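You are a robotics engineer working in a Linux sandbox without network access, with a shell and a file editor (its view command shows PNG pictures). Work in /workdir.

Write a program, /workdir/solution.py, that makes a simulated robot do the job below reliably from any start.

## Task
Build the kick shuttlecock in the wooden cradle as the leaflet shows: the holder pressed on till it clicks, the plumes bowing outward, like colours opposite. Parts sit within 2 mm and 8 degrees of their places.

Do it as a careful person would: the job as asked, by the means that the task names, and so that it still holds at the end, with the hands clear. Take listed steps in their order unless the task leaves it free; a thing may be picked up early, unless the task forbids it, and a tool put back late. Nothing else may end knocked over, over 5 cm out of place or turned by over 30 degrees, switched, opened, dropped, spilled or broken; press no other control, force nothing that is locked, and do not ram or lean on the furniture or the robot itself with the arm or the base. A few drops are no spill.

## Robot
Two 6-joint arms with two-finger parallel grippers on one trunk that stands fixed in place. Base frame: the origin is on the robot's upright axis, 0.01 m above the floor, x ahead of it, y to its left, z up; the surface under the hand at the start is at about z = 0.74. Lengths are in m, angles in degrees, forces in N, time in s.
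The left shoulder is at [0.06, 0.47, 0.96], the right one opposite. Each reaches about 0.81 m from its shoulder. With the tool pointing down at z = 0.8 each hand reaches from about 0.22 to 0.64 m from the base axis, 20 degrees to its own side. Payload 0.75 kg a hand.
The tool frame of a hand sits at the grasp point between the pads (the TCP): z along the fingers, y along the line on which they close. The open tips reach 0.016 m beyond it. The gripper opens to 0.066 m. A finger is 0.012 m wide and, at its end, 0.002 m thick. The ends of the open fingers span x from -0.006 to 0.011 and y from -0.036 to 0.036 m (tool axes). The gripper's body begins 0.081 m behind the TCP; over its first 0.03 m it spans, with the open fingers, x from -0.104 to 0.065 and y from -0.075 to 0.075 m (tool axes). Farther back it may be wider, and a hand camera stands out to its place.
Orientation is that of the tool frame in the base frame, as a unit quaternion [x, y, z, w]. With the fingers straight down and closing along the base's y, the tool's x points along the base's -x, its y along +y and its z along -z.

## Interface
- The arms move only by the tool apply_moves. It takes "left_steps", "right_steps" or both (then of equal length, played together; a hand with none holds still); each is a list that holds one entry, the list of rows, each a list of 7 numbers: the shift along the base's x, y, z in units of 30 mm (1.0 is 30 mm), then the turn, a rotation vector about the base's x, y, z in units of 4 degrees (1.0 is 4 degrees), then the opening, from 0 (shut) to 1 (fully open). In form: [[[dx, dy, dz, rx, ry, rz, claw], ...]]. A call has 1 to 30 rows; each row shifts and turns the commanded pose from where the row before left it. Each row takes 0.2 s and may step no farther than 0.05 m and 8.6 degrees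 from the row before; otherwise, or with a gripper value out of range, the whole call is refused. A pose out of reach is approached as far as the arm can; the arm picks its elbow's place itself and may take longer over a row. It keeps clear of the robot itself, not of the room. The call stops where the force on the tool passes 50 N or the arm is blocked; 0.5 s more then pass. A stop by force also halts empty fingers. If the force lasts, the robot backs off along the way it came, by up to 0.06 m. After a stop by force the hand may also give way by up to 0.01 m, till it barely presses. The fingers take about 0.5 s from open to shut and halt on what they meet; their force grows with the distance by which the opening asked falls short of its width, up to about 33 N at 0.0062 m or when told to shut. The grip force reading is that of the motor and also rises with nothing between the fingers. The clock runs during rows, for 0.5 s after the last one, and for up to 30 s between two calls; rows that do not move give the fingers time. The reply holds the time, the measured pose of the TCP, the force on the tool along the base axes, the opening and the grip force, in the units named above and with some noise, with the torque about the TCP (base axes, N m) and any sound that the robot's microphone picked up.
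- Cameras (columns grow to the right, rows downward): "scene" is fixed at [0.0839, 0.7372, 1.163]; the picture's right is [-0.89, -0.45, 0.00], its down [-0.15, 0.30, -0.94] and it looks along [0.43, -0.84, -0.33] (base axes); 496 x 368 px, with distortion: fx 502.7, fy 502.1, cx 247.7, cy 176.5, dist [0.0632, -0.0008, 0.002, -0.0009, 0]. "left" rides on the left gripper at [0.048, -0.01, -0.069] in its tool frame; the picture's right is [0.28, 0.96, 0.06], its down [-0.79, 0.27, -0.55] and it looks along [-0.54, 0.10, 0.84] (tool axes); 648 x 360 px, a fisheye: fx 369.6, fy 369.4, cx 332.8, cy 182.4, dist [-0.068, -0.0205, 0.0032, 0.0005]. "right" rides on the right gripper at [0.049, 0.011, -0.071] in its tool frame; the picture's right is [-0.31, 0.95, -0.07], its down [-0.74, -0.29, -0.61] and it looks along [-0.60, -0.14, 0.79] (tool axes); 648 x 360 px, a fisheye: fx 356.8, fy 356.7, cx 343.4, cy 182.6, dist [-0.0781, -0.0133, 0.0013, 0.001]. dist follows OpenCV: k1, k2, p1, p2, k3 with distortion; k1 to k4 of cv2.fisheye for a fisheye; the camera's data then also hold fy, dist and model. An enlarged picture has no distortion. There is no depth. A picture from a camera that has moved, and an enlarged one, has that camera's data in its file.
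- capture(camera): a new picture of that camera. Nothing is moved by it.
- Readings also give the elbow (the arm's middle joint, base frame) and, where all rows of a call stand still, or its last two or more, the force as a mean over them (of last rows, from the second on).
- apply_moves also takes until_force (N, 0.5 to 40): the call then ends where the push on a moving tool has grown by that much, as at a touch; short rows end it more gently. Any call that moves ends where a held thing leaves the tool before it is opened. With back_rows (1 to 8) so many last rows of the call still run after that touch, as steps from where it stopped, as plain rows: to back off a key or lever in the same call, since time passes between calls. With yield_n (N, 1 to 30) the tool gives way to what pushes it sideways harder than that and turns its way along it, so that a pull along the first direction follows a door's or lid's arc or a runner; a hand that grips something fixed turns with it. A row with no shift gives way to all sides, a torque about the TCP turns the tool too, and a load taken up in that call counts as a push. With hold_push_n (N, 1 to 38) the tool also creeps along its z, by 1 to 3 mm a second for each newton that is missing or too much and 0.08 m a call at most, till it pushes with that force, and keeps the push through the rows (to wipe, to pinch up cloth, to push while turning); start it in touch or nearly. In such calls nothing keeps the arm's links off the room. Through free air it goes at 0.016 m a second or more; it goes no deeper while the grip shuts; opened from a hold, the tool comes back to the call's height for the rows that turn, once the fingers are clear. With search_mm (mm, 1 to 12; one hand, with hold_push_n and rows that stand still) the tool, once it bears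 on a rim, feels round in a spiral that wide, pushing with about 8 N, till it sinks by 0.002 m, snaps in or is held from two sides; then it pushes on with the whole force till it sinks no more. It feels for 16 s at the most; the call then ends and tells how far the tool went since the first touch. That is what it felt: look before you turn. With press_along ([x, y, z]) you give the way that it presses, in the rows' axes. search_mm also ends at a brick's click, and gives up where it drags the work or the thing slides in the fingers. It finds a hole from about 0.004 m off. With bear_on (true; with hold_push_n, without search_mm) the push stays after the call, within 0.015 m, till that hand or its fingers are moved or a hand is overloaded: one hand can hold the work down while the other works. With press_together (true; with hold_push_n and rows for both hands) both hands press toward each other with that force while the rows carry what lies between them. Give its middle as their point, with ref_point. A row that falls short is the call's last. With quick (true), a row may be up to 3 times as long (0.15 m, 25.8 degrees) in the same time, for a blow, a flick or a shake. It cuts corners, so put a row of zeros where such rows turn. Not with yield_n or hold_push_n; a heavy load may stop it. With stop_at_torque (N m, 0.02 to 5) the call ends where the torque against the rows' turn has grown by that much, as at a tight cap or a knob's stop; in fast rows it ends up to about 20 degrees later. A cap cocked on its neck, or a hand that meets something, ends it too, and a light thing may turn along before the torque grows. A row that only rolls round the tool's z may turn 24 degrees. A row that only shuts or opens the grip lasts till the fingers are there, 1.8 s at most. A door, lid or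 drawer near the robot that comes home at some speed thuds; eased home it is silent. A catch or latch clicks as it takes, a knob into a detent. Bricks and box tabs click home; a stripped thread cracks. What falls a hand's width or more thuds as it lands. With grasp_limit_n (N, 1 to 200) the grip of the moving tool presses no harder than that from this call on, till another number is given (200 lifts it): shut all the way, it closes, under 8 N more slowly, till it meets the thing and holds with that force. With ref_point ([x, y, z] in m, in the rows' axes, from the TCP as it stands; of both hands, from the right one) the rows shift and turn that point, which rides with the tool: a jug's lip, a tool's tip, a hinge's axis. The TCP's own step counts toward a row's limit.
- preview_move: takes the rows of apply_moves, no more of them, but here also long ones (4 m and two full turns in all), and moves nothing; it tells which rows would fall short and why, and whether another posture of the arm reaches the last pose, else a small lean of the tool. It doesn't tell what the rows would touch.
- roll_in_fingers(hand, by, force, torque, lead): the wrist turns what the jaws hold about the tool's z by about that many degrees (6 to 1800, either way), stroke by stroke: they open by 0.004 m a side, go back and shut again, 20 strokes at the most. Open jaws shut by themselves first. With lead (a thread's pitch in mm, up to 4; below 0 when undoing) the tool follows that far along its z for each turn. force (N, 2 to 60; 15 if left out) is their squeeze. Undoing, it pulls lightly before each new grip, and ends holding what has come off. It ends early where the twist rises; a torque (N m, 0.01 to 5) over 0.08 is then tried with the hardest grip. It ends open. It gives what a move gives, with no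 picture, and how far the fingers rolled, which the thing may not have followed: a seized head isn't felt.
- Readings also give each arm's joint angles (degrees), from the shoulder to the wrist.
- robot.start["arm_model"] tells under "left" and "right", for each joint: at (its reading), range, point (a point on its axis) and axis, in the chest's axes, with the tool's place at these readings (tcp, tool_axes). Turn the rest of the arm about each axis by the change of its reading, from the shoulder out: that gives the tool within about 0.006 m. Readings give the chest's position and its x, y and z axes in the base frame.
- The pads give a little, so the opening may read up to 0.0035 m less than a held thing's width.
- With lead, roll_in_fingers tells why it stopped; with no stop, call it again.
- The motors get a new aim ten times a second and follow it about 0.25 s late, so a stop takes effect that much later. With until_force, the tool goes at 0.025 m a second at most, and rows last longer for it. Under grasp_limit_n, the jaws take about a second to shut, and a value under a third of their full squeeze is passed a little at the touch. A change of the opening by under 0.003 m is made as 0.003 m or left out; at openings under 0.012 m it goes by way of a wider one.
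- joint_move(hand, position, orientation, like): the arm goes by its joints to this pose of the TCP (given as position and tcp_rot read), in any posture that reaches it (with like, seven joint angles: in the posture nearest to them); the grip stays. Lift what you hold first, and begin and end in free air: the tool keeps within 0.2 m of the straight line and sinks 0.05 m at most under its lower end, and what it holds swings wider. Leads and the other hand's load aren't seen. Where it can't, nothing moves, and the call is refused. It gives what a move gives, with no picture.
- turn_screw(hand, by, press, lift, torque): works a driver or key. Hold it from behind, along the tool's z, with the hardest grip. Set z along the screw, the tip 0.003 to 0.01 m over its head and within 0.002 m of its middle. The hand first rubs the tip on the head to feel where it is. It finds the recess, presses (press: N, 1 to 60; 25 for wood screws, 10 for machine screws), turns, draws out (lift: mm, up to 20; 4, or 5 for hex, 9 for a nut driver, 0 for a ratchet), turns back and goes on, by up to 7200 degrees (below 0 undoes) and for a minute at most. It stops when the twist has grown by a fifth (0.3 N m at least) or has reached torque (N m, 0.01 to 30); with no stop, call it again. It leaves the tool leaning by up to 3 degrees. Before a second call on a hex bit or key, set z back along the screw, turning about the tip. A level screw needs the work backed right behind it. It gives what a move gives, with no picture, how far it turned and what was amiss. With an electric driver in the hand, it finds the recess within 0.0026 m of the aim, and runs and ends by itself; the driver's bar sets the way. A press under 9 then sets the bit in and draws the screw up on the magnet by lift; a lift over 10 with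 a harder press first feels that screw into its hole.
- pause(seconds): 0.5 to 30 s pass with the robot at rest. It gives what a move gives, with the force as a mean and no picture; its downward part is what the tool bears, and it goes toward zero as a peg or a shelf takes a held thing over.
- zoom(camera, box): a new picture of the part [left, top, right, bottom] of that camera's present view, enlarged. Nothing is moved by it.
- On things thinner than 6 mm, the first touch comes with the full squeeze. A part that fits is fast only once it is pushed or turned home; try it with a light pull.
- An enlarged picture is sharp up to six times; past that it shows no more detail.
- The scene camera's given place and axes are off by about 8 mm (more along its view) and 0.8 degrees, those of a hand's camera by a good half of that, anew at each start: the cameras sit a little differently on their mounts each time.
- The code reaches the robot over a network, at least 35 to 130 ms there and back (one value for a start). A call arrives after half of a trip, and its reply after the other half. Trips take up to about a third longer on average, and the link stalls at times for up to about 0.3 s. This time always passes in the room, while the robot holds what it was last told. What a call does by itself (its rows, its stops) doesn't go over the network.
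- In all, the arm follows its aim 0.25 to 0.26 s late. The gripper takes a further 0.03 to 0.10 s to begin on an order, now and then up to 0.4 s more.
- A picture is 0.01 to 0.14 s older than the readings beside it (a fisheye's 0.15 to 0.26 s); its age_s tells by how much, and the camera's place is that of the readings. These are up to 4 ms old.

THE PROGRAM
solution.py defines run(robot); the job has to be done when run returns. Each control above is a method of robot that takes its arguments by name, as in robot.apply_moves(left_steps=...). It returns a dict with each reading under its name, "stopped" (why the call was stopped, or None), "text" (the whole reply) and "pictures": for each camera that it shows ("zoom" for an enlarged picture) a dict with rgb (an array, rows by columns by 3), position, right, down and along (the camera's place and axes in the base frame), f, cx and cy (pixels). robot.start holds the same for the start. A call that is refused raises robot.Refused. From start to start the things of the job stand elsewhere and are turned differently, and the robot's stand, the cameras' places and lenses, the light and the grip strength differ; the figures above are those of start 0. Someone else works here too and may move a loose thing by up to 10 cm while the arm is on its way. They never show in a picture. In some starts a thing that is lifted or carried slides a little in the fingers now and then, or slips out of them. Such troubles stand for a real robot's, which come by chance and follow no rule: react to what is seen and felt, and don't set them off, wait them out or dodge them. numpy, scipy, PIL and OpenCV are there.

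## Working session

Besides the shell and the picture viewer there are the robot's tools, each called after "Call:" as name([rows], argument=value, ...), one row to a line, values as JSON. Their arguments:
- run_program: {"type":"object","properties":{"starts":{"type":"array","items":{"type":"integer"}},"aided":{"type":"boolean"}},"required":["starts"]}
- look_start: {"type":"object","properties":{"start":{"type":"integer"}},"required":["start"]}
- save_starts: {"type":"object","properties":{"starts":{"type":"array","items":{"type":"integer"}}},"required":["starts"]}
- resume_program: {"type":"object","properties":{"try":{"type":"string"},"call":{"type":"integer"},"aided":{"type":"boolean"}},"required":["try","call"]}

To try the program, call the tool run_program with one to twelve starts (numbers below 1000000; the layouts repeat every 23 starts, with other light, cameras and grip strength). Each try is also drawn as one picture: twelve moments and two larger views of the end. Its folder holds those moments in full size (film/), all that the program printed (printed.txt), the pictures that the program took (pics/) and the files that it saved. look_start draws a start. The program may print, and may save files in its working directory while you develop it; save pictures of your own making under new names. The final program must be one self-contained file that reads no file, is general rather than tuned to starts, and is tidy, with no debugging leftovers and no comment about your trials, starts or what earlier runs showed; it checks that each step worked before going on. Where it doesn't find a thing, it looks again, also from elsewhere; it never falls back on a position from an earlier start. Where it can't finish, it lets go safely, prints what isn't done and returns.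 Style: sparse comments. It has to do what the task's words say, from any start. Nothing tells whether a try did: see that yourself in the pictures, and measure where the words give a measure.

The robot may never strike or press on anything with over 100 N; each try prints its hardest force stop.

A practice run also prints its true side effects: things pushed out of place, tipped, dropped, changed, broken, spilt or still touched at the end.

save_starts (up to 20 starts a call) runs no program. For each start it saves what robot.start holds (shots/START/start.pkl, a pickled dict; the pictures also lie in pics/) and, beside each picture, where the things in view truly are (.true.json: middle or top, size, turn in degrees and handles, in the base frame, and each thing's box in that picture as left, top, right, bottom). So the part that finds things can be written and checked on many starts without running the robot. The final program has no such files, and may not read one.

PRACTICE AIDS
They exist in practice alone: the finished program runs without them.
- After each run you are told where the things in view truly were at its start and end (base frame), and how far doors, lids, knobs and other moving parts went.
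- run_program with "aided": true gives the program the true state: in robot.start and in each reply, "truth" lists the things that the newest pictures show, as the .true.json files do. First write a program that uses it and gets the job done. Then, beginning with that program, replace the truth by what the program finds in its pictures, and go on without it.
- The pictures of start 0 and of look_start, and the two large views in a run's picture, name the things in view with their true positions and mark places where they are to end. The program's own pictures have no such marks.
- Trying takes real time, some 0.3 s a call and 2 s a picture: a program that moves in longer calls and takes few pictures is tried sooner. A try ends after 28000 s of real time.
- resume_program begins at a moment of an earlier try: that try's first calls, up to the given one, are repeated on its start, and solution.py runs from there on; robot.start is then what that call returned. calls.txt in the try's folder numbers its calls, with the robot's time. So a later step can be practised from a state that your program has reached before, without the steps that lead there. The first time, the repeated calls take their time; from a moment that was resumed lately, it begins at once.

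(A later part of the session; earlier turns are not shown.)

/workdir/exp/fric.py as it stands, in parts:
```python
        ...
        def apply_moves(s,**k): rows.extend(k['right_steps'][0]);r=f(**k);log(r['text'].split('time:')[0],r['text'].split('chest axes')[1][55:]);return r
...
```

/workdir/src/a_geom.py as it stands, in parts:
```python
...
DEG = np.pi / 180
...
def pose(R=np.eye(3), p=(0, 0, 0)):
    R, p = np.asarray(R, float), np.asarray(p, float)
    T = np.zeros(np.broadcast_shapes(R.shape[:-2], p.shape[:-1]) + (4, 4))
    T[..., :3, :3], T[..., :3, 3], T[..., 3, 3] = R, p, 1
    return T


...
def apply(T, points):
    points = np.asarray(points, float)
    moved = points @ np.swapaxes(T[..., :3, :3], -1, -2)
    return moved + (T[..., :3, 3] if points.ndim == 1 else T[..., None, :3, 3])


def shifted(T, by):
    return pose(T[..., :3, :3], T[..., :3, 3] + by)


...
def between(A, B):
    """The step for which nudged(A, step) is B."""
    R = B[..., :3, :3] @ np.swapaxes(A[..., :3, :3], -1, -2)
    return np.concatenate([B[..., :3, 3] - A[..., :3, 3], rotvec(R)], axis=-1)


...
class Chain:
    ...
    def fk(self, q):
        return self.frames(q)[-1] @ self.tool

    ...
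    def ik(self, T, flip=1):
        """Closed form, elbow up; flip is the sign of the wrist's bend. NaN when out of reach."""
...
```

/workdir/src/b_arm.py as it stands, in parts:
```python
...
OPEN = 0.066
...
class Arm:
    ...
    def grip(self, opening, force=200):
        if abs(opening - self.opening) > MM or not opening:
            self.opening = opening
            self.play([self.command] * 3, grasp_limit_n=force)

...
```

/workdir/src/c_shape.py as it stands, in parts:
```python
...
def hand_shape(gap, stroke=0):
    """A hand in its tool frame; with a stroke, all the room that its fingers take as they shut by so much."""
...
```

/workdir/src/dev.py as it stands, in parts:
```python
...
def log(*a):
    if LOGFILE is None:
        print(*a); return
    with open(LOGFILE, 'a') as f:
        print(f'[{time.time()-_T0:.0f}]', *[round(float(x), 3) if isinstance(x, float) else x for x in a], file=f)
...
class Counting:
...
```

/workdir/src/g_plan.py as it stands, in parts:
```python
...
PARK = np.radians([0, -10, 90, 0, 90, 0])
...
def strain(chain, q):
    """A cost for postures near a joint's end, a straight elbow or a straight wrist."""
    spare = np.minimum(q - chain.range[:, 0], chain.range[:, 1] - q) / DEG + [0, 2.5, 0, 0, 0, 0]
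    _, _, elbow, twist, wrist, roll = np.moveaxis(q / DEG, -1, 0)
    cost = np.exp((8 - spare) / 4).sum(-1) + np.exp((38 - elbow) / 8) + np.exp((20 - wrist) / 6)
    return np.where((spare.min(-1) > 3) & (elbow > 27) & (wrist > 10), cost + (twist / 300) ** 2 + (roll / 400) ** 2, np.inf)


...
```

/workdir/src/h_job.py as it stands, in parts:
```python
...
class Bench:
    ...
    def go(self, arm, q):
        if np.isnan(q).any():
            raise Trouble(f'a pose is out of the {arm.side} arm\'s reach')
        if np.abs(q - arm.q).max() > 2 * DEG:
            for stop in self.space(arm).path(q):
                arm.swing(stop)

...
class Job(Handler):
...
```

```bash
cd /workdir && cat src/g_plan.py && tail -60 runs/055_start125/calls.txt | cut -c1-220
```

```text
# ---------------------------------------------------------------- planning

PARK = np.radians([0, -10, 90, 0, 90, 0])
AMPLE = 0.02
LINK_RADIUS = 0.045
HOPELESS = 40


def backed(T, by):
    return T @ pose(p=(0, 0, -by))


def short_of(T):
    return shifted(backed(T, 0.022), 0.03 * UP)


def margin(points):
    """The room left round points of the hand, which grows away from the finger tips."""
    return 0.06 * norm(points - PINCH).clip(0, 0.15)


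def hand_clearance(poses, shape, points):
    out = []
    for back in inv(poses):
        x, y, z = local = back[:3, :3] @ points.T + back[:3, 3:]
        near = local.T[(np.maximum(abs(x), abs(y)) < 0.07 - z) & (abs(x + 0.025) < 0.12) & (abs(y) < 0.105) & (z > -0.23)]
        out.append(np.min(shape.gaps(near).min(1) - margin(near), initial=AMPLE))
    return np.array(out)


def tightness(clearance):
    return 2.5 * np.exp(-clearance / (3 * MM))


def strain(chain, q):
    """A cost for postures near a joint's end, a straight elbow or a straight wrist."""
    spare = np.minimum(q - chain.range[:, 0], chain.range[:, 1] - q) / DEG + [0, 2.5, 0, 0, 0, 0]
    _, _, elbow, twist, wrist, roll = np.moveaxis(q / DEG, -1, 0)
    cost = np.exp((8 - spare) / 4).sum(-1) + np.exp((38 - elbow) / 8) + np.exp((20 - wrist) / 6)
    return np.where((spare.min(-1) > 3) & (elbow > 27) & (wrist > 10), cost + (twist / 300) ** 2 + (roll / 400) ** 2, np.inf)


def link_axes(chain, q):
    shoulder, elbow, wrist = np.moveaxis(chain.links(q), -2, 0)
    return np.concatenate([np.linspace(shoulder, elbow, 8, axis=-2), np.linspace(elbow, wrist, 12, axis=-2)], axis=-2)


def arm_points(arm, q, hand=True):
    ball = LINK_RADIUS * unit(box(*[(-1, 0, 1)] * 3))
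    links = (link_axes(arm.chain, q)[:, None] + ball).reshape(-1, 3)
    return np.r_[links, apply(arm.chain.fk(q), hand_shape(round(arm.gap, 3)).skin)] if hand else links


class Space:
    """What one arm has to keep clear of; load holds the points of what it carries, in the tool frame."""

    def __init__(self, arm, table, edges, points, hand, load):
        self.arm, self.chain, self.table, self.edges = arm, arm.chain, table, edges
        self.points, self.hand, self.load = points, hand, load
        self.coarse, self.corners = cKDTree(thinned(points, 8 * MM)), np.concatenate(hand.pieces)

    def clearance(self, q):
        T = self.chain.fk(q)
        tips = cKDTree(T[:, :3, 3])
        near = [points[tips.query(points, distance_upper_bound=r)[0] < r] for points, r in ((self.points, 0.05), (self.coarse.data, 0.24))]
        x, _, z = np.moveaxis(apply(T, self.corners), -1, 0)
        off_trunk = np.maximum(x - 0.17, np.minimum(z - 0.91, x - 0.14))
        gaps = [hand_clearance(T, self.hand, np.concatenate(near))[:, None], off_trunk,
                z - self.table + 4 * MM - 2 * margin(self.corners),
                self.coarse.query(link_axes(self.chain, q), distance_upper_bound=0.08)[0] - LINK_RADIUS - 0.01]
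        if self.load is not None:
            load = apply(T, self.load)
            gaps += [self.coarse.query(load, distance_upper_bound=0.03)[0] - 3 * MM, load[..., 2] - self.table]
        return np.concatenate(gaps, axis=1).min(1)

    def dislike(self, poses):
        """A cost for tool poses like those at which something has gone wrong."""
        weight = np.array([2, 2, 2, 15])
        return sum(2 * np.exp(-np.sum(((poses - T) * weight) ** 2, axis=(1, 2))) for T in self.arm.failures)

    def cost(self, poses, rise, back=0.05):
        """How awkward each tool pose is, with the ways straight up and straight back from it."""
        flat = poses.reshape(-1, 4, 4)
        _, first, copies = np.unique(flat.round(5) + 0, axis=0, return_index=True, return_inverse=True)
        T = flat[first]
        q = self.chain.ik(np.array([T, backed(T, 0.015), shifted(T, 0.5 * rise * UP), backed(T, back), shifted(T, rise * UP)]))
        cost = strain(self.chain, q).max(0) + self.dislike(T)
        sunk = self.table - apply(T, self.corners)[..., 2].min(1)
        # A hand that rests on the table with one finger alone shuts above what lies there.
        cost += np.where(sunk < 6 * MM, (sunk.clip(0, STROKE * abs(T[:, 2, 1])) / (1.2 * MM)) ** 2, np.inf)
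        able = cost < HOPELESS
        if able.any():
            cost[able] += sum(share * tightness(self.clearance(q[k, able])) for k, share in enumerate((0.6, 0.3, 0.3)))
        return cost[copies].reshape(poses.shape[:-2])

    def shove(self, start, ends):
        """How far things would be pushed aside by points that go from the start to each of the ends."""
        shares = np.linspace(0.1, 1, 12)[:, None, None]
        hits = cKDTree(self.points).query(start + shares[..., None] * (ends - start) + 5 * MM * UP, distance_upper_bound=3 * MM)[0] < 1
        return np.max(hits * (1.1 - shares) * norm((ends - start)[..., :2]), axis=(0, 2))

    def exposure(self, q):
        """A cost for carrying the load where it would miss the table if it fell, or as low as thin things that the map misses."""
        load = apply(self.chain.fk(q), thinned(self.load, 0.04))
        return np.clip(overhang(self.edges, load.mean(-2)) / 0.02 + 5, 0, 6) + np.maximum(self.table + 0.1 - load[..., 2].min(-1), 0) / 0.01

    def path(self, goal):
        """Joint positions that lead to the goal, from a road map whose legs are checked as they are needed."""
        rng, ends = np.random.default_rng(0), np.array([self.arm.q, goal])
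        poses, at_ends = self.chain.fk(ends), self.clearance(ends)

        def lack(q):
            from_ends = norm(self.chain.fk(q)[:, None, :3, 3] - poses[:, :3, 3])
            wanted = np.minimum(np.min(at_ends - 3 * MM + 0.15 * from_ends, axis=1), 0.8 * AMPLE)
            return np.maximum(wanted - self.clearance(q), 0)

        ways = rng.normal(0.7 * UP, 0.6, (20, 2, 3)) - poses[:, :3, 2] * rng.uniform(0, 1.5, (20, 2, 1))
        raised = self.chain.ik(shifted(poses, ways * rng.uniform(0.02, 0.12, (20, 2, 1))))
        folded = ends + (PARK - ends) * rng.uniform(0, 1, (20, 2, 6)) ** [1, 2, 2, 3, 3, 3]
        midway = ends + (ends[::-1] - ends) * rng.uniform(0, 0.5, (20, 2, 1)) + rng.normal([5, -10, 0, 0, 0, 0], 15, (20, 2, 6)) * DEG
        stops = np.r_[raised, folded, midway[:0 if self.load is None else None], [[PARK, PARK]]].reshape(-1, 6)
        stops = stops[strain(self.chain, stops) < HOPELESS]
        stops = np.r_[ends, stops[lack(stops) == 0]]
        length, lacks = norm((stops[:, None] - stops) * [40, 40, 30, 14, 14, 9]) + 3, np.full((len(stops),) * 2, -1.0)
        risk = 0 if self.load is None else np.mean([self.exposure(q) for q in np.linspace(stops[:, None], stops, 11)[1::2]], axis=0)
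        while True:
            blocked = np.sum(lacks > 0, axis=0)
            cost = length * (1 + risk) + np.where(lacks < 0, length ** 1.5 * blocked.sum() / 200, 10 * (lacks / MM) ** 2)
            route, onward = [0], dijkstra(cost, indices=1, return_predecessors=True)[1]
            while route[-1] != 1:
                route.append(onward[route[-1]])
            legs = lacks[route[:-1], route[1:]]
            if legs.min() >= 0:
                break
            a, b = route[np.argmax((legs < 0) * (1 + blocked[route[1:]] + blocked[route[:-1]])):][:2]
            lacks[a, b] = lacks[b, a] = min(lack(np.linspace(stops[a], stops[b], int(length[a, b]))).max(), AMPLE)
        log('  path', self.arm.side, np.sum(lacks >= 0) // 2, -legs.max() / MM, at_ends / MM) if np.sum(lacks >= 0) > 20 else 0  # dev
        if legs.max() > 11 * MM:
            raise Trouble(f'the {self.arm.side} arm has no free way')
        return stops[route[1:]]

    def viewpoint(self, point, rival, hides, nearest):
        """A posture that shows a point from the side, across the line of sight of a camera at rival."""
        heading, slope, roll, distance = grid(np.arange(0, 360, 12) * DEG, np.array([12, 22, 34, 48, 65]) * DEG,
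                                              np.arange(0, 360, 45) * DEG, np.geomspace(nearest, nearest + 0.16, 4))
        T = pose(p=point) @ turn('z', heading) @ turn('y', np.pi / 2 + slope) @ turn('z', roll)
        T = T @ pose(p=-np.c_[0.03 - 0.38 * distance, 0 * distance, distance])
        q, way_in, eyes = self.chain.ik(T), self.chain.ik(backed(T, 0.06)), apply(T, self.arm.mount[:3, 3])
        sight = unit(eyes - point)
        cost = strain(self.chain, q) + 6 * distance + 2.5 * dot(sight, unit(rival - point)) ** 2 + 3 * (sight[:, 2] - 0.45) ** 2
        cost += strain(self.chain, way_in) / 4 + self.dislike(T)
        best, choice = HOPELESS, None
        for batch in np.array_split(np.argsort(cost)[:1200], 30):
            batch = batch[cost[batch] < best]
            for postures in q, way_in:
                batch = batch[self.clearance(postures[batch]) > 0.9 * AMPLE] if len(batch) else batch
            for k in batch:
                total = cost[k] + 6 * hides(eyes[k]).mean()
                if total < best:
                    best, choice = total, q[k]
        if choice is None:
            raise Trouble(f'the {self.arm.side} arm has no place to look from')
        return choice


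class Grasps:
    """Tool poses in a part's frame that pinch it: first as the fingers meet it, held after it has turned in them."""

    def __init__(self, part, askew):
        height, yaw, lean = grid(part.grips, np.arange(0, 360, 15) * DEG, np.arange(-180, 180, 5 if askew else 10) * DEG)
        axes, tools = np.array([part.axis_at(h) for h in height]), turn('y', np.pi + lean) @ pose(p=-PINCH)
        first, held = axes @ turn('z', yaw) @ turn('x', askew * DEG) @ tools, axes @ turn('z', part.settled(yaw)) @ tools
        self.opening = round(part.opening + abs(askew) / 3 * MM, 3)
        cost = part.awkwardness(height, yaw, lean)
        able = cost < 4.2
        skin = thinned(part.shape.skin * part.scale, 3 * MM)
        for G in (held, *(backed(first, back * MM) for back in (0, 12, 24, 32))):
            able[able] = hand_clearance(G[able], hand_shape((part if G is held else self).opening - 4 * MM), skin) > 0
        steady = able & (cost < 3) & (abs(yaw - part.settled(yaw)) < DEG)
        self.first, self.first_cost, self.swing = first[able], cost[able] + abs(askew) / 8, first[able] @ inv(held[able])
        self.held, self.held_cost = (grasps(part).held, grasps(part).held_cost) if askew else (first[steady], cost[steady])
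        self.becomes = cdist(*((G * [1, 1, 1, 50]).reshape(-1, 16) for G in (held[able], self.held))).argmin(1)


@lru_cache(48)
def grasps(part, askew=0):
    return Grasps(part, askew)


def handover_cost(part, given, taken):
    """A rough cost for each pair of grasps: the hands should face each other, with their fingers apart."""
    fingers = [PINCH + (0, side * (part.width * part.mm / 2 + 0.4 * back), -back) for side in (-1, 1) for back in (0, 0.01, 0.02)]
    apart = reduce(np.minimum, (cdist(apply(given, a), apply(taken, b)) for a in fingers for b in fingers)) > 12 * MM
    return np.where(apart, 1.5 + np.exp((given[:, :3, 2] @ taken[:, :3, 2].T + 0.2) / 0.15), np.inf)
704 1376.0 s zoom
705 1379.3 s apply_moves
706 1379.4 s zoom
707 1381.6 s apply_moves
708 1381.7 s zoom
709 1386.2 s apply_moves
710 1386.3 s zoom
711 1392.6 s apply_moves
712 1392.7 s zoom
713 1399.3 s apply_moves
714 1400.4 s apply_moves
715 1400.5 s zoom
716 1404.6 s apply_moves
717 1404.7 s zoom
718 1410.5 s apply_moves
719 1415.2 s apply_moves
720 1415.3 s zoom
721 1417.2 s apply_moves
722 1417.3 s zoom
723 1422.0 s apply_moves
724 1422.1 s zoom
725 1425.2 s apply_moves
726 1425.3 s zoom
727 1430.2 s apply_moves
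728 1430.3 s zoom
729 1434.6 s apply_moves
730 1434.7 s zoom
731 1440.2 s apply_moves
732 1440.3 s zoom
733 1443.6 s apply_moves
734 1443.7 s zoom
735 1445.8 s apply_moves
736 1445.9 s zoom
737 1450.4 s apply_moves
738 1450.5 s zoom
739 1456.7 s apply_moves
740 1456.8 s zoom
741 1463.7 s apply_moves
742 1464.8 s apply_moves
743 1464.9 s zoom
744 1468.9 s apply_moves
745 1469.0 s zoom
746 1488.7 s apply_moves
747 1490.3 s apply_moves
748 1497.0 s apply_moves
749 1503.6 s apply_moves
750 1504.4 s apply_moves
751 1504.5 s zoom
752 1506.4 s apply_moves
753 1507.3 s apply_moves
754 1508.1 s apply_moves
755 1509.0 s apply_moves
756 1509.8 s apply_moves
757 1510.7 s apply_moves
758 1511.5 s apply_moves
759 1512.4 s apply_moves
760 1513.2 s apply_moves
761 1514.1 s apply_moves
762 1514.9 s apply_moves
763 1515.8 s apply_moves
```

View /workdir/runs/055_start125/film.png

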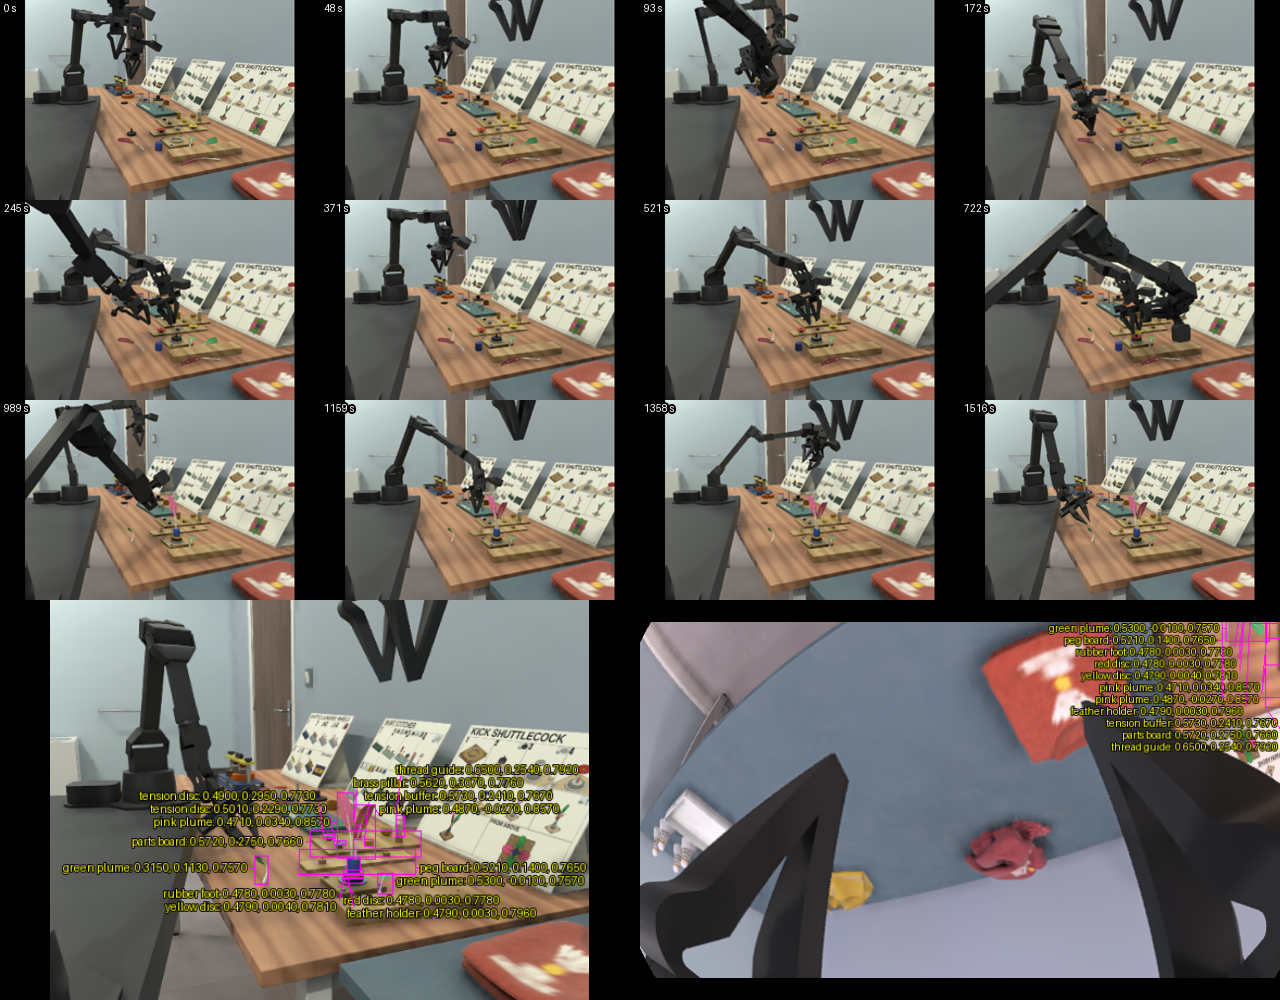

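```bash
cd /workdir && sed -n 600,704p runs/055_start125/calls.txt | awk '{printf "%s:%s:%s  ", $1,$2,substr($4,1,1)} END {print ""}' && sed -n 275,332p src/h_job.py && cat src/a_geom.py | sed -n 90,172p
```

```text
600:1122.5:a  601:1122.6:z  602:1122.7:z  603:1124.0:a  604:1125.0:a  605:1126.1:a  606:1127.1:a  607:1128.2:a  608:1129.2:a  609:1129.3:z  610:1129.4:z  611:1130.6:a  612:1130.8:z  613:1130.9:z  614:1132.7:a  615:1134.5:a  616:1137.9:a  617:1138.0:z  618:1138.2:z  619:1151.0:a  620:1152.7:a  621:1159.3:a  622:1166.0:a  623:1171.6:a  624:1173.6:a  625:1173.7:z  626:1175.8:a  627:1179.5:a  628:1186.1:a  629:1192.6:a  630:1194.2:a  631:1199.2:a  632:1199.4:z  633:1202.0:a  634:1202.2:z  635:1207.2:a  636:1207.3:z  637:1211.8:a  638:1211.9:z  639:1217.6:a  640:1217.7:z  641:1221.5:a  642:1221.6:z  643:1225.3:a  644:1225.4:z  645:1228.7:a  646:1228.8:z  647:1231.3:a  648:1231.4:z  649:1235.5:a  650:1235.6:z  651:1239.6:a  652:1239.7:z  653:1245.8:a  654:1245.9:z  655:1249.6:a  656:1249.7:z  657:1254.6:a  658:1256.2:a  659:1261.3:a  660:1261.4:z  661:1264.1:a  662:1264.2:z  663:1269.3:a  664:1269.4:z  665:1273.9:a  666:1274.0:z  667:1279.7:a  668:1279.8:z  669:1283.6:a  670:1283.7:z  671:1287.4:a  672:1287.5:z  673:1290.8:a  674:1290.9:z  675:1293.4:a  676:1293.5:z  677:1297.6:a  678:1297.7:z  679:1301.7:a  680:1301.8:z  681:1307.9:a  682:1308.0:z  683:1326.8:a  684:1328.3:a  685:1333.5:a  686:1333.7:z  687:1336.0:a  688:1339.6:a  689:1344.7:a  690:1346.3:a  691:1351.0:a  692:1351.1:z  693:1353.0:a  694:1353.1:z  695:1357.8:a  696:1357.9:z  697:1361.0:a  698:1361.1:z  699:1365.9:a  700:1366.0:z  701:1370.3:a  702:1370.4:z  703:1375.9:a  704:1376.0:z  
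            p.T, p.match, p.seen = choice[p]
        log('  refit', part.name, part.match, round(part.seen), k, np.array([p.match for p in stack]), np.ravel([v.shift / MM for v in views]).round(1), snap(part.name, views, doubts if k else None, wobble))  # dev

    def check_hold(self, part, watched=False):
        """Finds how a part lies in the fingers, from more sides while that is not clear."""
        arm, expected = self.arms[part.hand], part.T
        views = [self.look_at(a, part) for a in (arm, arm.other)[:1 + watched]]
        while part.fills(arm.gap):
            self.refit(part, views, 5 * MM, np.array([0.01, 1.5, 1.5])[:len(views)] * MM, part.slips((1, 30, 120)[len(views) - 1]))
            log('  hold', arm.gap / MM, between(expected, part.T) / MD, 'pinch', part.pivot / MM)  # dev
            if part.merit > (GOOD, 0.47, FAINT)[len(views) - 1] and part.match > FAIR:
                return
            if len(views) == 3:
                break
            part.T = expected
            self.watch(part, self.skin(part).mean(0), views[-1].T[:3, 3], [arm.T], 0.14)
            views.append(self.look_at(arm.other, part))
        raise Lost(part)

    def take(self, part, cost, arm, grasp, opening):
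        if cost >= HOPELESS:
            raise Trouble(f'no hand can take the {part.name} to its place')
        log('pick', part.name, arm.side, cost, opening, apply(grasp, PINCH) / MM, (part.T @ grasp)[:3, 2], arm.chain.ik(part.T @ grasp) / DEG)  # dev
        self.go(arm.other, PARK)
        self.spread(arm, opening)
        self.go(arm, arm.chain.ik(short_of(part.T @ grasp)))
        self.close_on(arm, part, grasp)

    def lift(self, part):
        arm = self.arms[part.hand]
        arm.glide(shifted(arm.T, 0.035 * UP))
        self.check_hold(part)

    def takings(self, part, onward):
        """The cost of each grasp for the other hand while this one holds the part."""
        G, hand = grasps(part).held, hand_shape(part.opening)
        cost = onward + handover_cost(part, inv(part.T)[None], G)[0]
        likely, rest = np.split(np.argsort(cost), [120])
        cost[rest], relative = np.inf, part.T @ G[likely]
        room = np.minimum(*(hand_clearance(T, hand, hand.points) for T in (relative, inv(relative))))
        cost[likely] += np.where(room > -MM, tightness(room), np.inf)
        log('  room', room[cost[likely].argmin()] / MM)  # dev
        return cost

    def meeting(self, part, grasp):
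        """A posture for the holding arm in which the other can take the part with this grasp."""
        giver = self.arms[part.hand]
        places = self.rng.uniform((0.3, -0.2, 0.1), (0.5, 0.2, 0.3), (8000, 3)) + self.table * UP
        given = pose(Rotation.random(8000, self.rng).as_matrix(), places)
        q, p = (arm.chain.ik(np.array([T, backed(T, 0.05)])) for arm, T in ((giver, given), (giver.other, given @ part.T @ grasp)))
        cost = strain(giver.chain, q).max(0) + strain(giver.other.chain, p).max(0) + 3 * (places[:, 2] - self.table)
        cost += np.exp(2.5 + overhang(self.edges, places) / 0.04) + np.exp(2 - norm(places - self.cradle.T[:3, 3] - 0.1 * UP) / 0.05)
        for k in np.argsort(cost)[:np.sum(cost < HOPELESS)][:150]:
            if self.space(giver, beside=arm_points(giver.other, p[0, k], False)).clearance(q[:, k]).min() > 0.9 * AMPLE:
                if self.space(giver.other, part, arm_points(giver, q[0, k], False)).clearance(p[:, k]).min() > 0.9 * AMPLE:
                    log('handover', cost[k], q[0, k] / DEG, p[0, k] / DEG, places[k], apply(grasp, PINCH) / MM)  # dev
                    return q[0, k]
        raise Trouble(f'there is no room to hand the {part.name} over')
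    points = points[np.argsort(-points[:, 2])]
    return points[np.unique(np.floor(points / cell) @ [1e8, 1e4, 1], return_index=True)[1]]


def angle_about(axis, a, b):
    return np.arctan2(dot(np.cross(a, b), axis), dot(a, b) - dot(a, axis) * dot(b, axis))


def wrap(angle, period=2 * np.pi):
    return (angle + period / 2) % period - period / 2


class Chain:
    """Kinematics of one arm: a waist, two pitch joints and a spherical wrist."""
    USED = [0, 1, 3, 4, 5, 6]

    def __init__(self, start, side, zero_error=np.zeros(6), base_error=np.zeros(6)):
        model = start['arm_model'][side]
        chest = pose(np.transpose(start['chest axes']), start['chest position'])
        base = pose(p=model['point'][0])
        chest = chest @ nudged(base, base_error) @ inv(base)
        self.q0 = np.radians(model['at'])[self.USED] - zero_error
        self.range = np.radians(model['range'])[self.USED]
        self.points = apply(chest, np.array(model['point'])[self.USED])
        self.axes = unit(np.array(model['axis'])[self.USED] @ chest[:3, :3].T)
        tool = chest @ pose(np.transpose(model['tool_axes']), model['tcp'])
        self.tool = pose(rot(rotvec(tool[:3, :3])), tool[:3, 3])
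        self.shoulder = self.points[1]

    def frames(self, q):
        R = rot((q - self.q0)[..., None] * self.axes)
        steps = pose(R, self.points - (R @ self.points[:, :, None])[..., 0])
        out = [steps[..., 0, :, :]]
        for i in range(1, 6):
            out.append(out[-1] @ steps[..., i, :, :])
        return out

    def fk(self, q):
        return self.frames(q)[-1] @ self.tool

    def links(self, q):
        """Shoulder, elbow and wrist."""
        frames = self.frames(q)
        return np.stack([apply(frames[i], self.points[i]) for i in (1, 2, 4)], axis=-2)

    def jacobian(self, q):
        frames = self.frames(q)
        tcp = apply(frames[-1], self.tool[:3, 3])
        axes = np.array([F[:3, :3] @ a for F, a in zip(frames, self.axes)])
        points = np.array([apply(F, p) for F, p in zip(frames, self.points)])
        return np.vstack([np.cross(axes, tcp - points).T, axes.T])

    def ik(self, T, flip=1):
        """Closed form, elbow up; flip is the sign of the wrist's bend. NaN when out of reach."""
        a, P = self.axes, self.points
        move = T @ inv(self.tool)
        reach = apply(move, P[4]) - P[1]
        upper, fore, span = norm(P[2] - P[1]), norm(P[4] - P[2]), norm(reach)
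        d = np.zeros(reach.shape[:-1] + (6,))
        bend = (span ** 2 - upper ** 2 - fore ** 2) / (2 * upper * fore)
        d[..., 0] = angle_about(a[0], P[4] - P[1], reach)
        d[..., 2] = np.arccos(np.clip(bend, -1, 1)) - angle_about(a[2], P[2] - P[1], P[4] - P[2])

        def joint(i):
            return rot(d[..., i, None] * a[i])

        def back(R, v):
            return np.einsum('...ji,...j->...i', R, v)

        d[..., 1] = angle_about(a[1], P[2] - P[1] + joint(2) @ (P[4] - P[2]), back(joint(0), reach))
        rest = np.swapaxes(joint(0) @ joint(1) @ joint(2), -1, -2) @ move[..., :3, :3]
        forward = a[3] * np.sign(a[3] @ (P[4] - P[2]))
        along = rest @ self.tool[:3, 2]
        d[..., 4] = flip * np.arccos(np.clip(along @ forward, -1, 1)) - angle_about(a[4], forward, self.tool[:3, 2])
        d[..., 3] = angle_about(a[3], joint(4) @ self.tool[:3, 2], along)
        d[..., 5] = angle_about(a[5], self.tool[:3, 0], back(joint(3) @ joint(4), rest @ self.tool[:3, 0]))
        return np.where((np.abs(bend) < 1)[..., None], wrap(self.q0 + d), np.nan)

    def refine(self, T, q):
        for _ in range(4):
            J = self.jacobian(q)
            q = q + np.linalg.solve(J.T @ J + 1e-5 * np.eye(6), J.T @ between(self.fk(q), T))
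        return q
```

```bash
cd /workdir && cat > solution.py <<'EOF'
def run(robot):
    print(robot.start['text'])
    print(robot.start['stopped'])
    for rows in ([[0,0,0,0,0,0,1.0]]*3, [[0,0,-0.3,0,0,0,1.0]]*3):
        r = robot.apply_moves(left_steps=[rows])
        print(r['text']); print(r['stopped'])
EOF
```

```text
(no output)
```

Call:
resume_program(try="055_start125", call=753)

```text
start 125: the program ran to its end; ended at 1510 s after 2 calls; force stops 0; side effects: none; picture: runs/056_start125/film.png
truly, at the start (base frame, m): rubber foot middle [0.322, 0.13, 0.766], turned -163.0 degrees; steel washer middle [0.515, 0.135, 0.772], turned -93.0 degrees; red disc middle [0.443, 0.122, 0.772], turned 104.0 degrees; yellow disc middle [0.587, 0.15, 0.772], turned 108.0 degrees; pink plume middle [0.31, 0.006, 0.757], turned -163.0 degrees; green plume middle [0.576, -0.025, 0.757], turned 95.0 degrees; pink plume middle [0.512, -0.174, 0.757], turned -101.0 degrees; green plume middle [0.53, -0.01, 0.757], turned 83.0 degrees; feather holder middle [0.404, -0.044, 0.766], turned -122.0 degrees; tension disc middle [0.501, 0.229, 0.773], turned 99.0 degrees; peg board middle [0.521, 0.136, 0.765], turned -79.0 degrees; tension disc middle [0.49, 0.295, 0.773], turned 99.0 degrees; tension buffer middle [0.573, 0.241, 0.767], turned 99.0 degrees; brass pillar middle [0.562, 0.307, 0.776], turned 99.0 degrees; parts board middle [0.572, 0.275, 0.766], turned -81.0 degrees; thread guide middle [0.65, 0.254, 0.792], turned 99.0 degrees
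truly, at the end (base frame, m): rubber foot middle [0.478, 0.003, 0.778], turned 124.0 degrees; steel washer middle [0.478, 0.003, 0.776], turned -136.0 degrees; red disc middle [0.478, 0.003, 0.778], turned 59.0 degrees; yellow disc middle [0.479, 0.004, 0.781], turned 88.0 degrees; pink plume middle [0.471, 0.034, 0.857], turned 103.0 degrees; green plume middle [0.315, 0.113, 0.757], turned 160.0 degrees; pink plume middle [0.487, -0.027, 0.857], turned -77.0 degrees; green plume middle [0.53, -0.01, 0.757], turned 80.0 degrees; feather holder middle [0.479, 0.003, 0.796], turned -77.0 degrees; tension disc middle [0.501, 0.229, 0.773], turned 99.0 degrees; tension disc middle [0.49, 0.295, 0.773], turned 99.0 degrees; peg board middle [0.521, 0.14, 0.765], turned -80.0 degrees; tension buffer middle [0.573, 0.241, 0.767], turned 99.0 degrees; parts board middle [0.572, 0.275, 0.766], turned -81.0 degrees; brass pillar middle [0.562, 0.307, 0.776], turned 99.0 degrees; thread guide middle [0.65, 0.254, 0.792], turned 99.0 degrees
ft_joint angles: [58.9, 18.3, 0.0, 143.3, -156.0, 27.2, -58.0]
left_elbow: [0.138, 0.3411, 1.226]
left hand out of reach, approached as far as the arm can: row 1 (row 1: the arm would meet the robot's body; short by 0.003 m and 0.0 degrees)
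right_position: [0.3971, -0.4699, 1.1206]
right_tcp_rot: [0.003, 0.996, 0.001, 0.087]
right_contact_force: [5.3, 1.1, 2.2]
right_torque: [-0.05, 0.03, -0.07]
right_finger_gap: 0.0661
right_gripper_force: 0.1
right_joint angles: [0.0, -9.9, 0.0, 90.0, 0.0, 89.9, 0.2]
right_elbow: [0.0671, -0.4701, 1.2661]
left joints allow a turn about the tool's z of: [0.0, 0.0]
chest position: [0.0, -0.0001, 0.96]
chest axes: [[1.0, 0.0, 0.0], [0.0, 1.0, 0.0], [0.0, 0.0, 1.0]]
None
time: 1509.3
left_position: [0.2888, 0.1629, 0.7993]
left_tcp_rot: [-0.65, 0.659, -0.379, 0.013]
left_contact_force: [-0.9, 3.9, 3.1]
left_mean force: [-1.14, 2.88, 2.6]
left_torque: [0.07, 0.09, -0.06]
left_finger_gap: 0.0661
left_gripper_force: 0.1
left_joint angles: [58.9, 18.3, 0.0, 143.2, -155.9, 27.2, -58.0]
left_elbow: [0.138, 0.3411, 1.226]
right_position: [0.3971, -0.4699, 1.1206]
right_tcp_rot: [0.003, 0.996, 0.001, 0.087]
right_contact_force: [4.2, 0.5, 2.4]
right_mean force: [4.96, 0.76, 2.71]
right_torque: [-0.03, 0.04, -0.07]
right_finger_gap: 0.0661
right_gripper_force: 0.1
right_joint angles: [0.0, -9.9, 0.0, 90.0, 0.0, 89.9, 0.2]
right_elbow: [0.0671, -0.4701, 1.2661]
left joints allow a turn about the tool's z of: [0.0, 0.0]
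chest position: [0.0, -0.0001, 0.96]
chest axes: [[1.0, 0.0, 0.0], [0.0, 1.0, 0.0], [0.0, 0.0, 1.0]]
None
time: 1510.1
left_position: [0.2888, 0.1629, 0.7993]
left_tcp_rot: [-0.65, 0.659, -0.379, 0.013]
left_contact_force: [-0.3, 3.5, 2.7]
left_torque: [0.09, 0.07, -0.03]
left_finger_gap: 0.0661
left_gripper_force: 0.0
left_joint angles: [58.9, 18.3, 0.0, 143.2, -155.9, 27.2, -58.0]
left_elbow: [0.138, 0.3411, 1.226]
left hand out of reach, approached as far as the arm can: row 1 (row 1: the arm would meet the robot's body; short by 0.009 m and 0.0 degrees)
right_position: [0.3971, -0.4699, 1.1206]
right_tcp_rot: [0.003, 0.996, 0.001, 0.087]
right_contact_force: [5.3, 0.4, 2.8]
right_torque: [-0.03, 0.03, -0.09]
right_finger_gap: 0.0661
right_gripper_force: 0.1
right_joint angles: [0.0, -9.9, 0.0, 90.0, 0.0, 89.9, 0.2]
right_elbow: [0.0671, -0.4701, 1.2661]
left joints allow a turn about the tool's z of: [0.0, 0.0]
chest position: [0.0, -0.0001, 0.96]
chest axes: [[1.0, 0.0, 0.0], [0.0, 1.0, 0.0], [0.0, 0.0, 1.0]]
None
```

```bash
cd /workdir && grep -h -o "out of reach, approached.*" runs/*/log.txt | sed 's/row [0-9]*/row N/g; s/short by.*//' | sort | uniq -c; grep -l "robot's body" runs/*/log.txt; cat > solution.py <<'EOF'
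import numpy as np
def run(robot):
    for d in ([0,0,1],[0,0,3],[0,0,10],[0,0,30],[1,0,0],[3,0,0],[10,0,0],[-1,0,0],[-3,0,0],[0,3,0],[0,-3,0],[-1.1,1.06,4.6],[-11,10.6,46],[-3,0,10],[-6,0,10],[-10,0,10],[10,0,-10],[10,0,-20],[0,0,-1]):
        r = robot.preview_move(left_steps=[[[d[0]/30,d[1]/30,d[2]/30,0,0,0,1.0]]])
        print(d, r['text'][:110].replace('\n',' | '))
EOF
```

```text
      2 out of reach, approached as far as the arm can: row N (row N: the arm would meet the robot's body; 
runs/035_start2/log.txt
```

Call:
resume_program(try="055_start125", call=753)

```text
start 125: the program ran to its end; ended at 1509 s after 19 calls; force stops 0; side effects: the hand isn't clear of kick feather; picture: runs/057_start125/film.png
truly, at the start (base frame, m): rubber foot middle [0.322, 0.13, 0.766], turned -163.0 degrees; steel washer middle [0.515, 0.135, 0.772], turned -93.0 degrees; red disc middle [0.443, 0.122, 0.772], turned 104.0 degrees; yellow disc middle [0.587, 0.15, 0.772], turned 108.0 degrees; pink plume middle [0.31, 0.006, 0.757], turned -163.0 degrees; green plume middle [0.576, -0.025, 0.757], turned 95.0 degrees; pink plume middle [0.512, -0.174, 0.757], turned -101.0 degrees; green plume middle [0.53, -0.01, 0.757], turned 83.0 degrees; feather holder middle [0.404, -0.044, 0.766], turned -122.0 degrees; tension disc middle [0.501, 0.229, 0.773], turned 99.0 degrees; peg board middle [0.521, 0.136, 0.765], turned -79.0 degrees; tension disc middle [0.49, 0.295, 0.773], turned 99.0 degrees; tension buffer middle [0.573, 0.241, 0.767], turned 99.0 degrees; brass pillar middle [0.562, 0.307, 0.776], turned 99.0 degrees; parts board middle [0.572, 0.275, 0.766], turned -81.0 degrees; thread guide middle [0.65, 0.254, 0.792], turned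 99.0 degrees
truly, at the end (base frame, m): rubber foot middle [0.478, 0.003, 0.778], turned 124.0 degrees; red disc middle [0.478, 0.003, 0.778], turned 59.0 degrees; yellow disc middle [0.479, 0.004, 0.781], turned 88.0 degrees; pink plume middle [0.471, 0.034, 0.857], turned 103.0 degrees; green plume middle [0.315, 0.113, 0.757], turned 160.0 degrees; pink plume middle [0.487, -0.027, 0.857], turned -77.0 degrees; green plume middle [0.53, -0.01, 0.757], turned 80.0 degrees; feather holder middle [0.479, 0.003, 0.796], turned -77.0 degrees; tension disc middle [0.501, 0.229, 0.773], turned 99.0 degrees; tension disc middle [0.49, 0.295, 0.773], turned 99.0 degrees; peg board middle [0.521, 0.14, 0.765], turned -80.0 degrees; tension buffer middle [0.573, 0.241, 0.767], turned 99.0 degrees; parts board middle [0.572, 0.275, 0.766], turned -81.0 degrees; brass pillar middle [0.562, 0.307, 0.776], turned 99.0 degrees; thread guide middle [0.65, 0.254, 0.792], turned 99.0 degrees; brass thumb nut middle [0.639, 0.317, 0.769], turned 99.0 degrees
[0, 0, 1] every row is in reach
[0, 0, 3] every row is in reach
[0, 0, 10] every row is in reach
[0, 0, 30] every row is in reach
[1, 0, 0] every row is in reach
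[3, 0, 0] every row is in reach
[10, 0, 0] every row is in reach
[-1, 0, 0] every row is in reach
[-3, 0, 0] every row is in reach
[0, 3, 0] every row is in reach
[0, -3, 0] every row is in reach
[-1.1, 1.06, 4.6] left hand would fall short: row 1 (row 1: the arm would meet the robot's body; short by 0.004 m and 0.0 degree
[-11, 10.6, 46] every row is in reach
[-3, 0, 10] every row is in reach
[-6, 0, 10] left hand would fall short: row 1 (row 1: the arm would meet the robot's body; short by 0.012 m and 0.0 degree
[-10, 0, 10] left hand would fall short: row 1 (row 1: the arm would meet the robot's body; short by 0.014 m and 0.0 degree
[10, 0, -10] every row is in reach
[10, 0, -20] every row is in reach
[0, 0, -1] every row is in reach
```

```bash
cd /workdir && cat build.sh && sed -n 1,120p src/dev.py && grep -n "def hand_shape" -A32 src/c_shape.py && grep -B3 -A3 "robot's body" runs/035_start2/log.txt | cut -c1-260 | head -30
```

```text
#!/bin/bash
# ./build.sh [exp.py]  dev build;  ./build.sh final
if [ "$1" = final ]; then cat src/[a-z]_*.py | grep -v '# dev$' | sed -E 's/^  (.*)  # dedent$/\1/' > solution.py; else cat src/[a-z]_*.py src/dev.py $@ > solution.py; fi
python -m py_compile solution.py


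import pickle, time, io
np.set_printoptions(suppress=True, linewidth=220, precision=2)
_T0 = time.time()
LOGFILE = 'log.txt'
def log(*a):
    if LOGFILE is None:
        print(*a); return
    with open(LOGFILE, 'a') as f:
        print(f'[{time.time()-_T0:.0f}]', *[round(float(x), 3) if isinstance(x, float) else x for x in a], file=f)
def pack(v):
    d = {k: x for k, x in v.__dict__.items() if not k.startswith('_') and k not in ('image', 'clear')}
    d['rgb'] = cv2.imencode('.png', v.rgb)[1]
    return d
def unpack(d):
    v = View.__new__(View); v.__dict__.update(d); v.rgb = cv2.imdecode(d['rgb'], 1); v.shift = np.zeros(3)
    return v

def overlay(view, outlines, crop=None, size=480):
    os_ = [o for o in outlines if o.view is view]
    P = [(view.project(w), t / o.weight.clip(1e-9)) for o in os_ for w, m, t in [o.pull(0.2 * MM)]]
    lo, span = np.zeros(2), float(view.size.max())
    if crop and P:
        a = np.concatenate([p for p, _ in P]); span = np.ptp(a, axis=0).max() * crop + 8; lo = (a.min(0) + a.max(0)) / 2 - span / 2
    k = size / span
    im = cv2.warpAffine(view.rgb, np.array([[k, 0, -lo[0] * k], [0, k, -lo[1] * k]]), (size, size), flags=cv2.INTER_CUBIC)
    im = np.uint8(255 * (im / 255) ** 0.8)
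    for p, t in P:
        for q, w in zip((p - lo) * k, t):
            cv2.circle(im, tuple(int(x) for x in (q * 16).clip(-1e6, 1e6)), 14, (0, 255, 255) if w > .5 else (255, 0, 0), -1, cv2.LINE_AA, 4)
    return im

def restore(b, W):
    for a in b.arms.values(): a.correct(W['err'][a.side]); a.white = W['white'][a.side]
    for p, T in zip(b.parts, W['T']): p.T, p.scale = T, W['scale']
    b.decoys = [Body(b.washer.shape, T, W['scale']) for T in W['decoys']]
    b.table, b.room, b.marks, b.edges = W['table'], W['room'], W['marks'], W.get('edges')
    b.cradle.T = b.cradle.T @ turn('z', -np.round(np.arctan2(b.cradle.T[1, 0], b.cradle.T[0, 0]) / (np.pi / 2)) * np.pi / 2)

MD = np.repeat([MM, DEG], 3)
def note(reply, arm):
    if reply['stopped'] or reply.get('heard'): log('  NOTE', reply['time'], reply['stopped'], reply.get('heard'))

LIMIT = 4200
DEV = dict(cache=False)
def where_raised():
    import traceback, sys
    return '>'.join(f.name for f in traceback.extract_tb(sys.exc_info()[2])[1:])
class Counting:
    def __init__(self, robot): self._r, self.n = robot, 0; self.start = robot.start; self.Refused = robot.Refused
    def __getattr__(self, k):
        def call(**kw):
            t = time.time(); r = getattr(self._r, k)(**kw); self.n += 1; self.last = r
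            with open('times.txt', 'a') as f: print(self.n, k, round(t - _T0, 1), round(time.time() - t, 1), r.get('time'), round(time.process_time(), 1), file=f)
            if time.time() - _T0 > LIMIT: raise KeyError('dev time limit')
            return r
        return call

def checkpoint(job, label):
    robot = job.arms['left'].robot
    if not isinstance(robot, Counting): return
    idx = {id(p): i for i, p in enumerate(job.parts)}
    S = dict(n=robot.n, start=robot.start, table=job.table, edges=job.edges, room=job.room, marks=job.marks, decoys=[(d.T, d.scale) for d in job.decoys],
             parts=[dict(T=p.T, scale=p.scale, hand=p.hand, seat=p.seat, aims=p.aims) for p in job.parts],
             arms={s: {k: getattr(a, k) for k in ('error', 'white', 'clicked', 'opening', 'command', 'band', 'doubt', 'q', 'gap', 'wrench')} for s, a in job.arms.items()})
    pickle.dump(S, open(f'ck{robot.n}.pkl', 'wb')); log('CHECKPOINT', robot.n, label)

def load_checkpoint(path, robot):
    S = pickle.load(open(path, 'rb')); robot.start, robot.n = S['start'], S['n']; job = Job(robot)
    job.table, job.room, job.marks, job.edges = S['table'], S['room'], S['marks'], S.get('edges')
    if job.edges is None and S['parts'][0]['T'] is not None:
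        C = S['parts'][0]['T']; job.edges = np.array([(*-C[:2, k], C[:2, k] @ C[:2, 3] - 0.22) for k in (0, 1)])
    job.decoys = [Body(job.washer.shape, *d) for d in S['decoys']]
    for p, d in zip(job.parts, S['parts']): p.__dict__.update(d)
    for s, d in S['arms'].items(): job.arms[s].__dict__.update(d); job.arms[s].correct(d['error'])
    return job

def keep_views(job, views):
    keep_views.n = getattr(keep_views, 'n', 0) + 1
    pickle.dump([pack(v) for v in views], open(f'views{keep_views.n}.pkl', 'wb')); checkpoint(job, f'survey {keep_views.n} of {len(views)} views')

def dev_job(robot):
    import os
    cache = DEV['cache']
    robot = Counting(robot)
    n = int(os.getcwd().split('start')[-1].split('_')[0])
    if robot.start['time'] > 0: snap.job = load_checkpoint(open('/workdir/resume.txt').read().strip(), robot)
    else: snap.job = cached(robot, Job) if cache and os.path.exists(f'/workdir/sv/w{n}.pkl') else Job(robot)
    DEV['known'] = snap.job.marks is not None and not any(p.hand for p in snap.job.parts)
    return snap.job

def new_picture():
    new_picture.n = getattr(new_picture, 'n', -1) + 1
    if hasattr(snap, 'job'): snap.before = [p.T for p in snap.job.parts]
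    return new_picture.n

def record(arm, before, aim, rows):
    import sys
    with open('moves.pkl', 'ab') as f:
        pickle.dump(dict(side=arm.side, q0=before, q=arm.q, aim0=aim, aim=arm.aim, band=arm.band, doubt=np.diag(arm.doubt), sag=arm.sag(arm.q), rows=rows,
                         wrench=arm.wrench, kind=sys._getframe(2).f_code.co_name, n=arm.robot.n), f)

def snap(label, views, doubts=None, wobble=0):
    if doubts:
        keep = {p: (p.T, p.match, p.seen) for p in doubts}
        fit({p: FIXED for p in doubts}, views, 3 * MM, snap.job.known(), wobble)
        for p in doubts: p.T, p.match, p.seen = keep[p]
    snap.n = getattr(snap, 'n', 0) + 1
    if LOGFILE == 'log.txt':
        pickle.dump(dict(views=[{k: x for k, x in v.__dict__.items() if k not in ('image', 'clear', 'rgb')} for v in views], before=snap.before,
                         parts=[dict(T=p.T, hand=p.hand, seat=p.seat) for p in snap.job.parts]), open(f's{snap.n:03d}.pkl', 'wb'))
    im = np.hstack([overlay(v, fit.outlines, 1.25, 400) for v in views[-3:]])
    cv2.putText(im, f'{snap.n} {label}', (4, 392), 0, .5, (255, 255, 0))
    cv2.imwrite(f's{snap.n:03d}.jpg', im[..., ::-1]); return f'#{snap.n}'

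def cached(robot, cls):
    import os
    n = int(os.getcwd().split('start')[-1]); b = cls(robot); restore(b, pickle.load(open(f'/workdir/sv/w{n}.pkl', 'rb')))
    return b
96:def hand_shape(gap, stroke=0):
97-    """A hand in its tool frame; with a stroke, all the room that its fingers take as they shut by so much."""
98-    levels = [(15.2, (-1.5, 8.6), (-0.15, 1.35)), (-27.5, (-17.6, 17), (4.35, 21.5)),
99-              (-42, (-24, 29), (5.8, 25)), (-52, (-27, 27), (6.8, 26)), (-79, (-19, 19), (7, 26))]
100-    levels = [box(xs, np.array([gap - stroke, gap]) / MM / 2 + ys, [z]) for z, xs, ys in levels]
101-    fingers = [np.r_[a, b] * [1, side, 1] for side in (1, -1) for a, b in zip(levels, levels[1:])]
102-    body = [box((-25, 25), (-76, 76), (-101, -77)), box((-42, 32), (-32, 32), (-200, -101)),
103-            box((20, 65), (-26, 26), (-93, -74)),
104-            np.r_[box([-42], (-22, 22), (-134, -86)), box([-104], (-22, 22), (-136, -96)), box([-118], (-22, 22), [-123])]]
105-    return Shape([('black', corners) for corners in fingers + body], spacing=6)
106-
107-
108-FINGER_PIECES = 8
109-PINCH = np.array([3.5, 0, 12]) * MM
110-FLOOR, PIN_TOP = 12, 25.5
111-SOCKETS = turn('z', np.arange(4) * np.pi / 2) @ pose(p=(5.85, 0, 25.9))
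112-FOOT = Shape([('black', lathe((19, 0), (19, 8), (18, 9))), ('black', lathe((3.5, 9), (3.5, 24.5), (2.5, PIN_TOP)))], round=True)
113-HOLDER = Shape([('blue', lathe((11.94, 0), (11.94, 25.9)))],
114-               [('blue', apply(T, square(4.9, 0)), 1) for T in SOCKETS] + [('blue', circle(3.8, 0), -1)])
115-CRADLE = Shape([('wood', np.r_[square(89.3, 0), square(89.3, 11), square(87.3, 12)]), ('steel', lathe((25.8, 12), (25.8, 15)))]
116-               + [('steel', np.r_[circle(6, 12, x, y, 16), circle(4.5, 15.4, x, y, 16)]) for x, y, _ in square(71.4, 0)],
117-               [('steel', circle(19.55, 15), 1)])
[7] REPLY ['stopped', 'text', 'time', 'chest position', 'chest axes', 'pictures'] time: 13.3 | right joints allow a turn about the tool's z of: [240.0, -110.0]
[7] [[ 65.57  21.17 103.14 -24.83  63.12  47.82]
 [ 71.49  25.6  108.   -26.92  63.12  48.17]]
[7] PREVIEW ['stopped', 'text', 'right hand would fall short', 'pictures'] right hand would fall short: row 15, 16, 17, 18 (row 15: the arm would meet the robot's body; short by 0.005 m and 3.0 degrees; another posture of the arm reaches the last pose)
[9] REPLY ['stopped', 'text', 'time', 'chest position', 'chest axes', 'pictures'] time: 17.1 | right hand out of reach, approached as far as the arm can: row 15 (row 15: the arm would meet the robot's body; short by 0.005 m and 3.0 degrees) | right joints allo
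[9] PREVIEW ['stopped', 'text', 'right hand would fall short', 'pictures'] right hand would fall short: row 4, 5 (row 4: the arm would meet the robot's body; short by 0.016 m and 3.0 degrees; no clear posture reaches the last pose from here)
[10] REPLY ['stopped', 'text', 'time', 'chest position', 'chest axes', 'pictures'] time: 18.6 | right hand out of reach, approached as far as the arm can: row 4 (row 4: the arm would meet the robot's body; short by 0.015 m and 3.0 degrees) | right joints allow
[10] [ 49.18  19.08 120.46  52.4   53.4   -9.68] [ 22.6    6.95 -11.99 -79.85   9.66  58.04]
```

```bash
cd /workdir && cat > exp_trunk.py <<'EOF'

import re
def run(robot):
    robot = Counting(robot)
    job = Job(robot)
    rng = np.random.default_rng(1)
    corners = np.concatenate(hand_shape(0.02).pieces)
    out = []
    for arm in job.arms.values():
        job.go(arm, PARK)
    for arm in job.arms.values():
        arm.grip(0.02)
        ch = arm.nominal
        n = 60000
        T = pose(Rotation.random(n, rng).as_matrix(), rng.uniform((0.2, -0.45, 0.765), (0.45, 0.45, 0.9), (n, 3)))
        q = ch.ik(T)
        ok = (strain(ch, q) < 8) & (T[:, 2, 2] < 0.1)
        x, _, z = np.moveaxis(apply(T, corners), -1, 0)
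        off = np.maximum(x - 0.17, np.minimum(z - 0.91, x - 0.14)).min(1)
        ok &= (abs(off) < 0.006) & (strain(ch, ch.ik(shifted(T, np.array([0.066, 0, 0])))) < 30)
        for k in np.nonzero(ok)[0][:150]:
            A = shifted(T[k], np.array([0.066, 0, 0]))
            poses = [arm.command, *ch.fk(np.linspace(arm.q, ch.ik(A), 9)[1:]), *[shifted(A, np.array([-0.004 * i, 0, 0])) for i in range(1, 23)]]
            poses = np.array(poses)
            st = between(poses[:-1], poses[1:])
            rows = np.c_[st[:, :3] / 0.03, st[:, 3:] / (4 * DEG), np.full(len(st), 0.02 / OPEN)].tolist()
            try:
                r = robot.preview_move(**{arm.side + '_steps': [rows]})
            except robot.Refused as e:
                log('refused', e); continue
            out.append(dict(side=arm.side, poses=poses, text=r['text']))
    pickle.dump((robot.start, out), open('/workdir/trunk.pkl', 'wb'))
    print(len(out))
EOF
./build.sh exp_trunk.py
```

```text
(no output)
```

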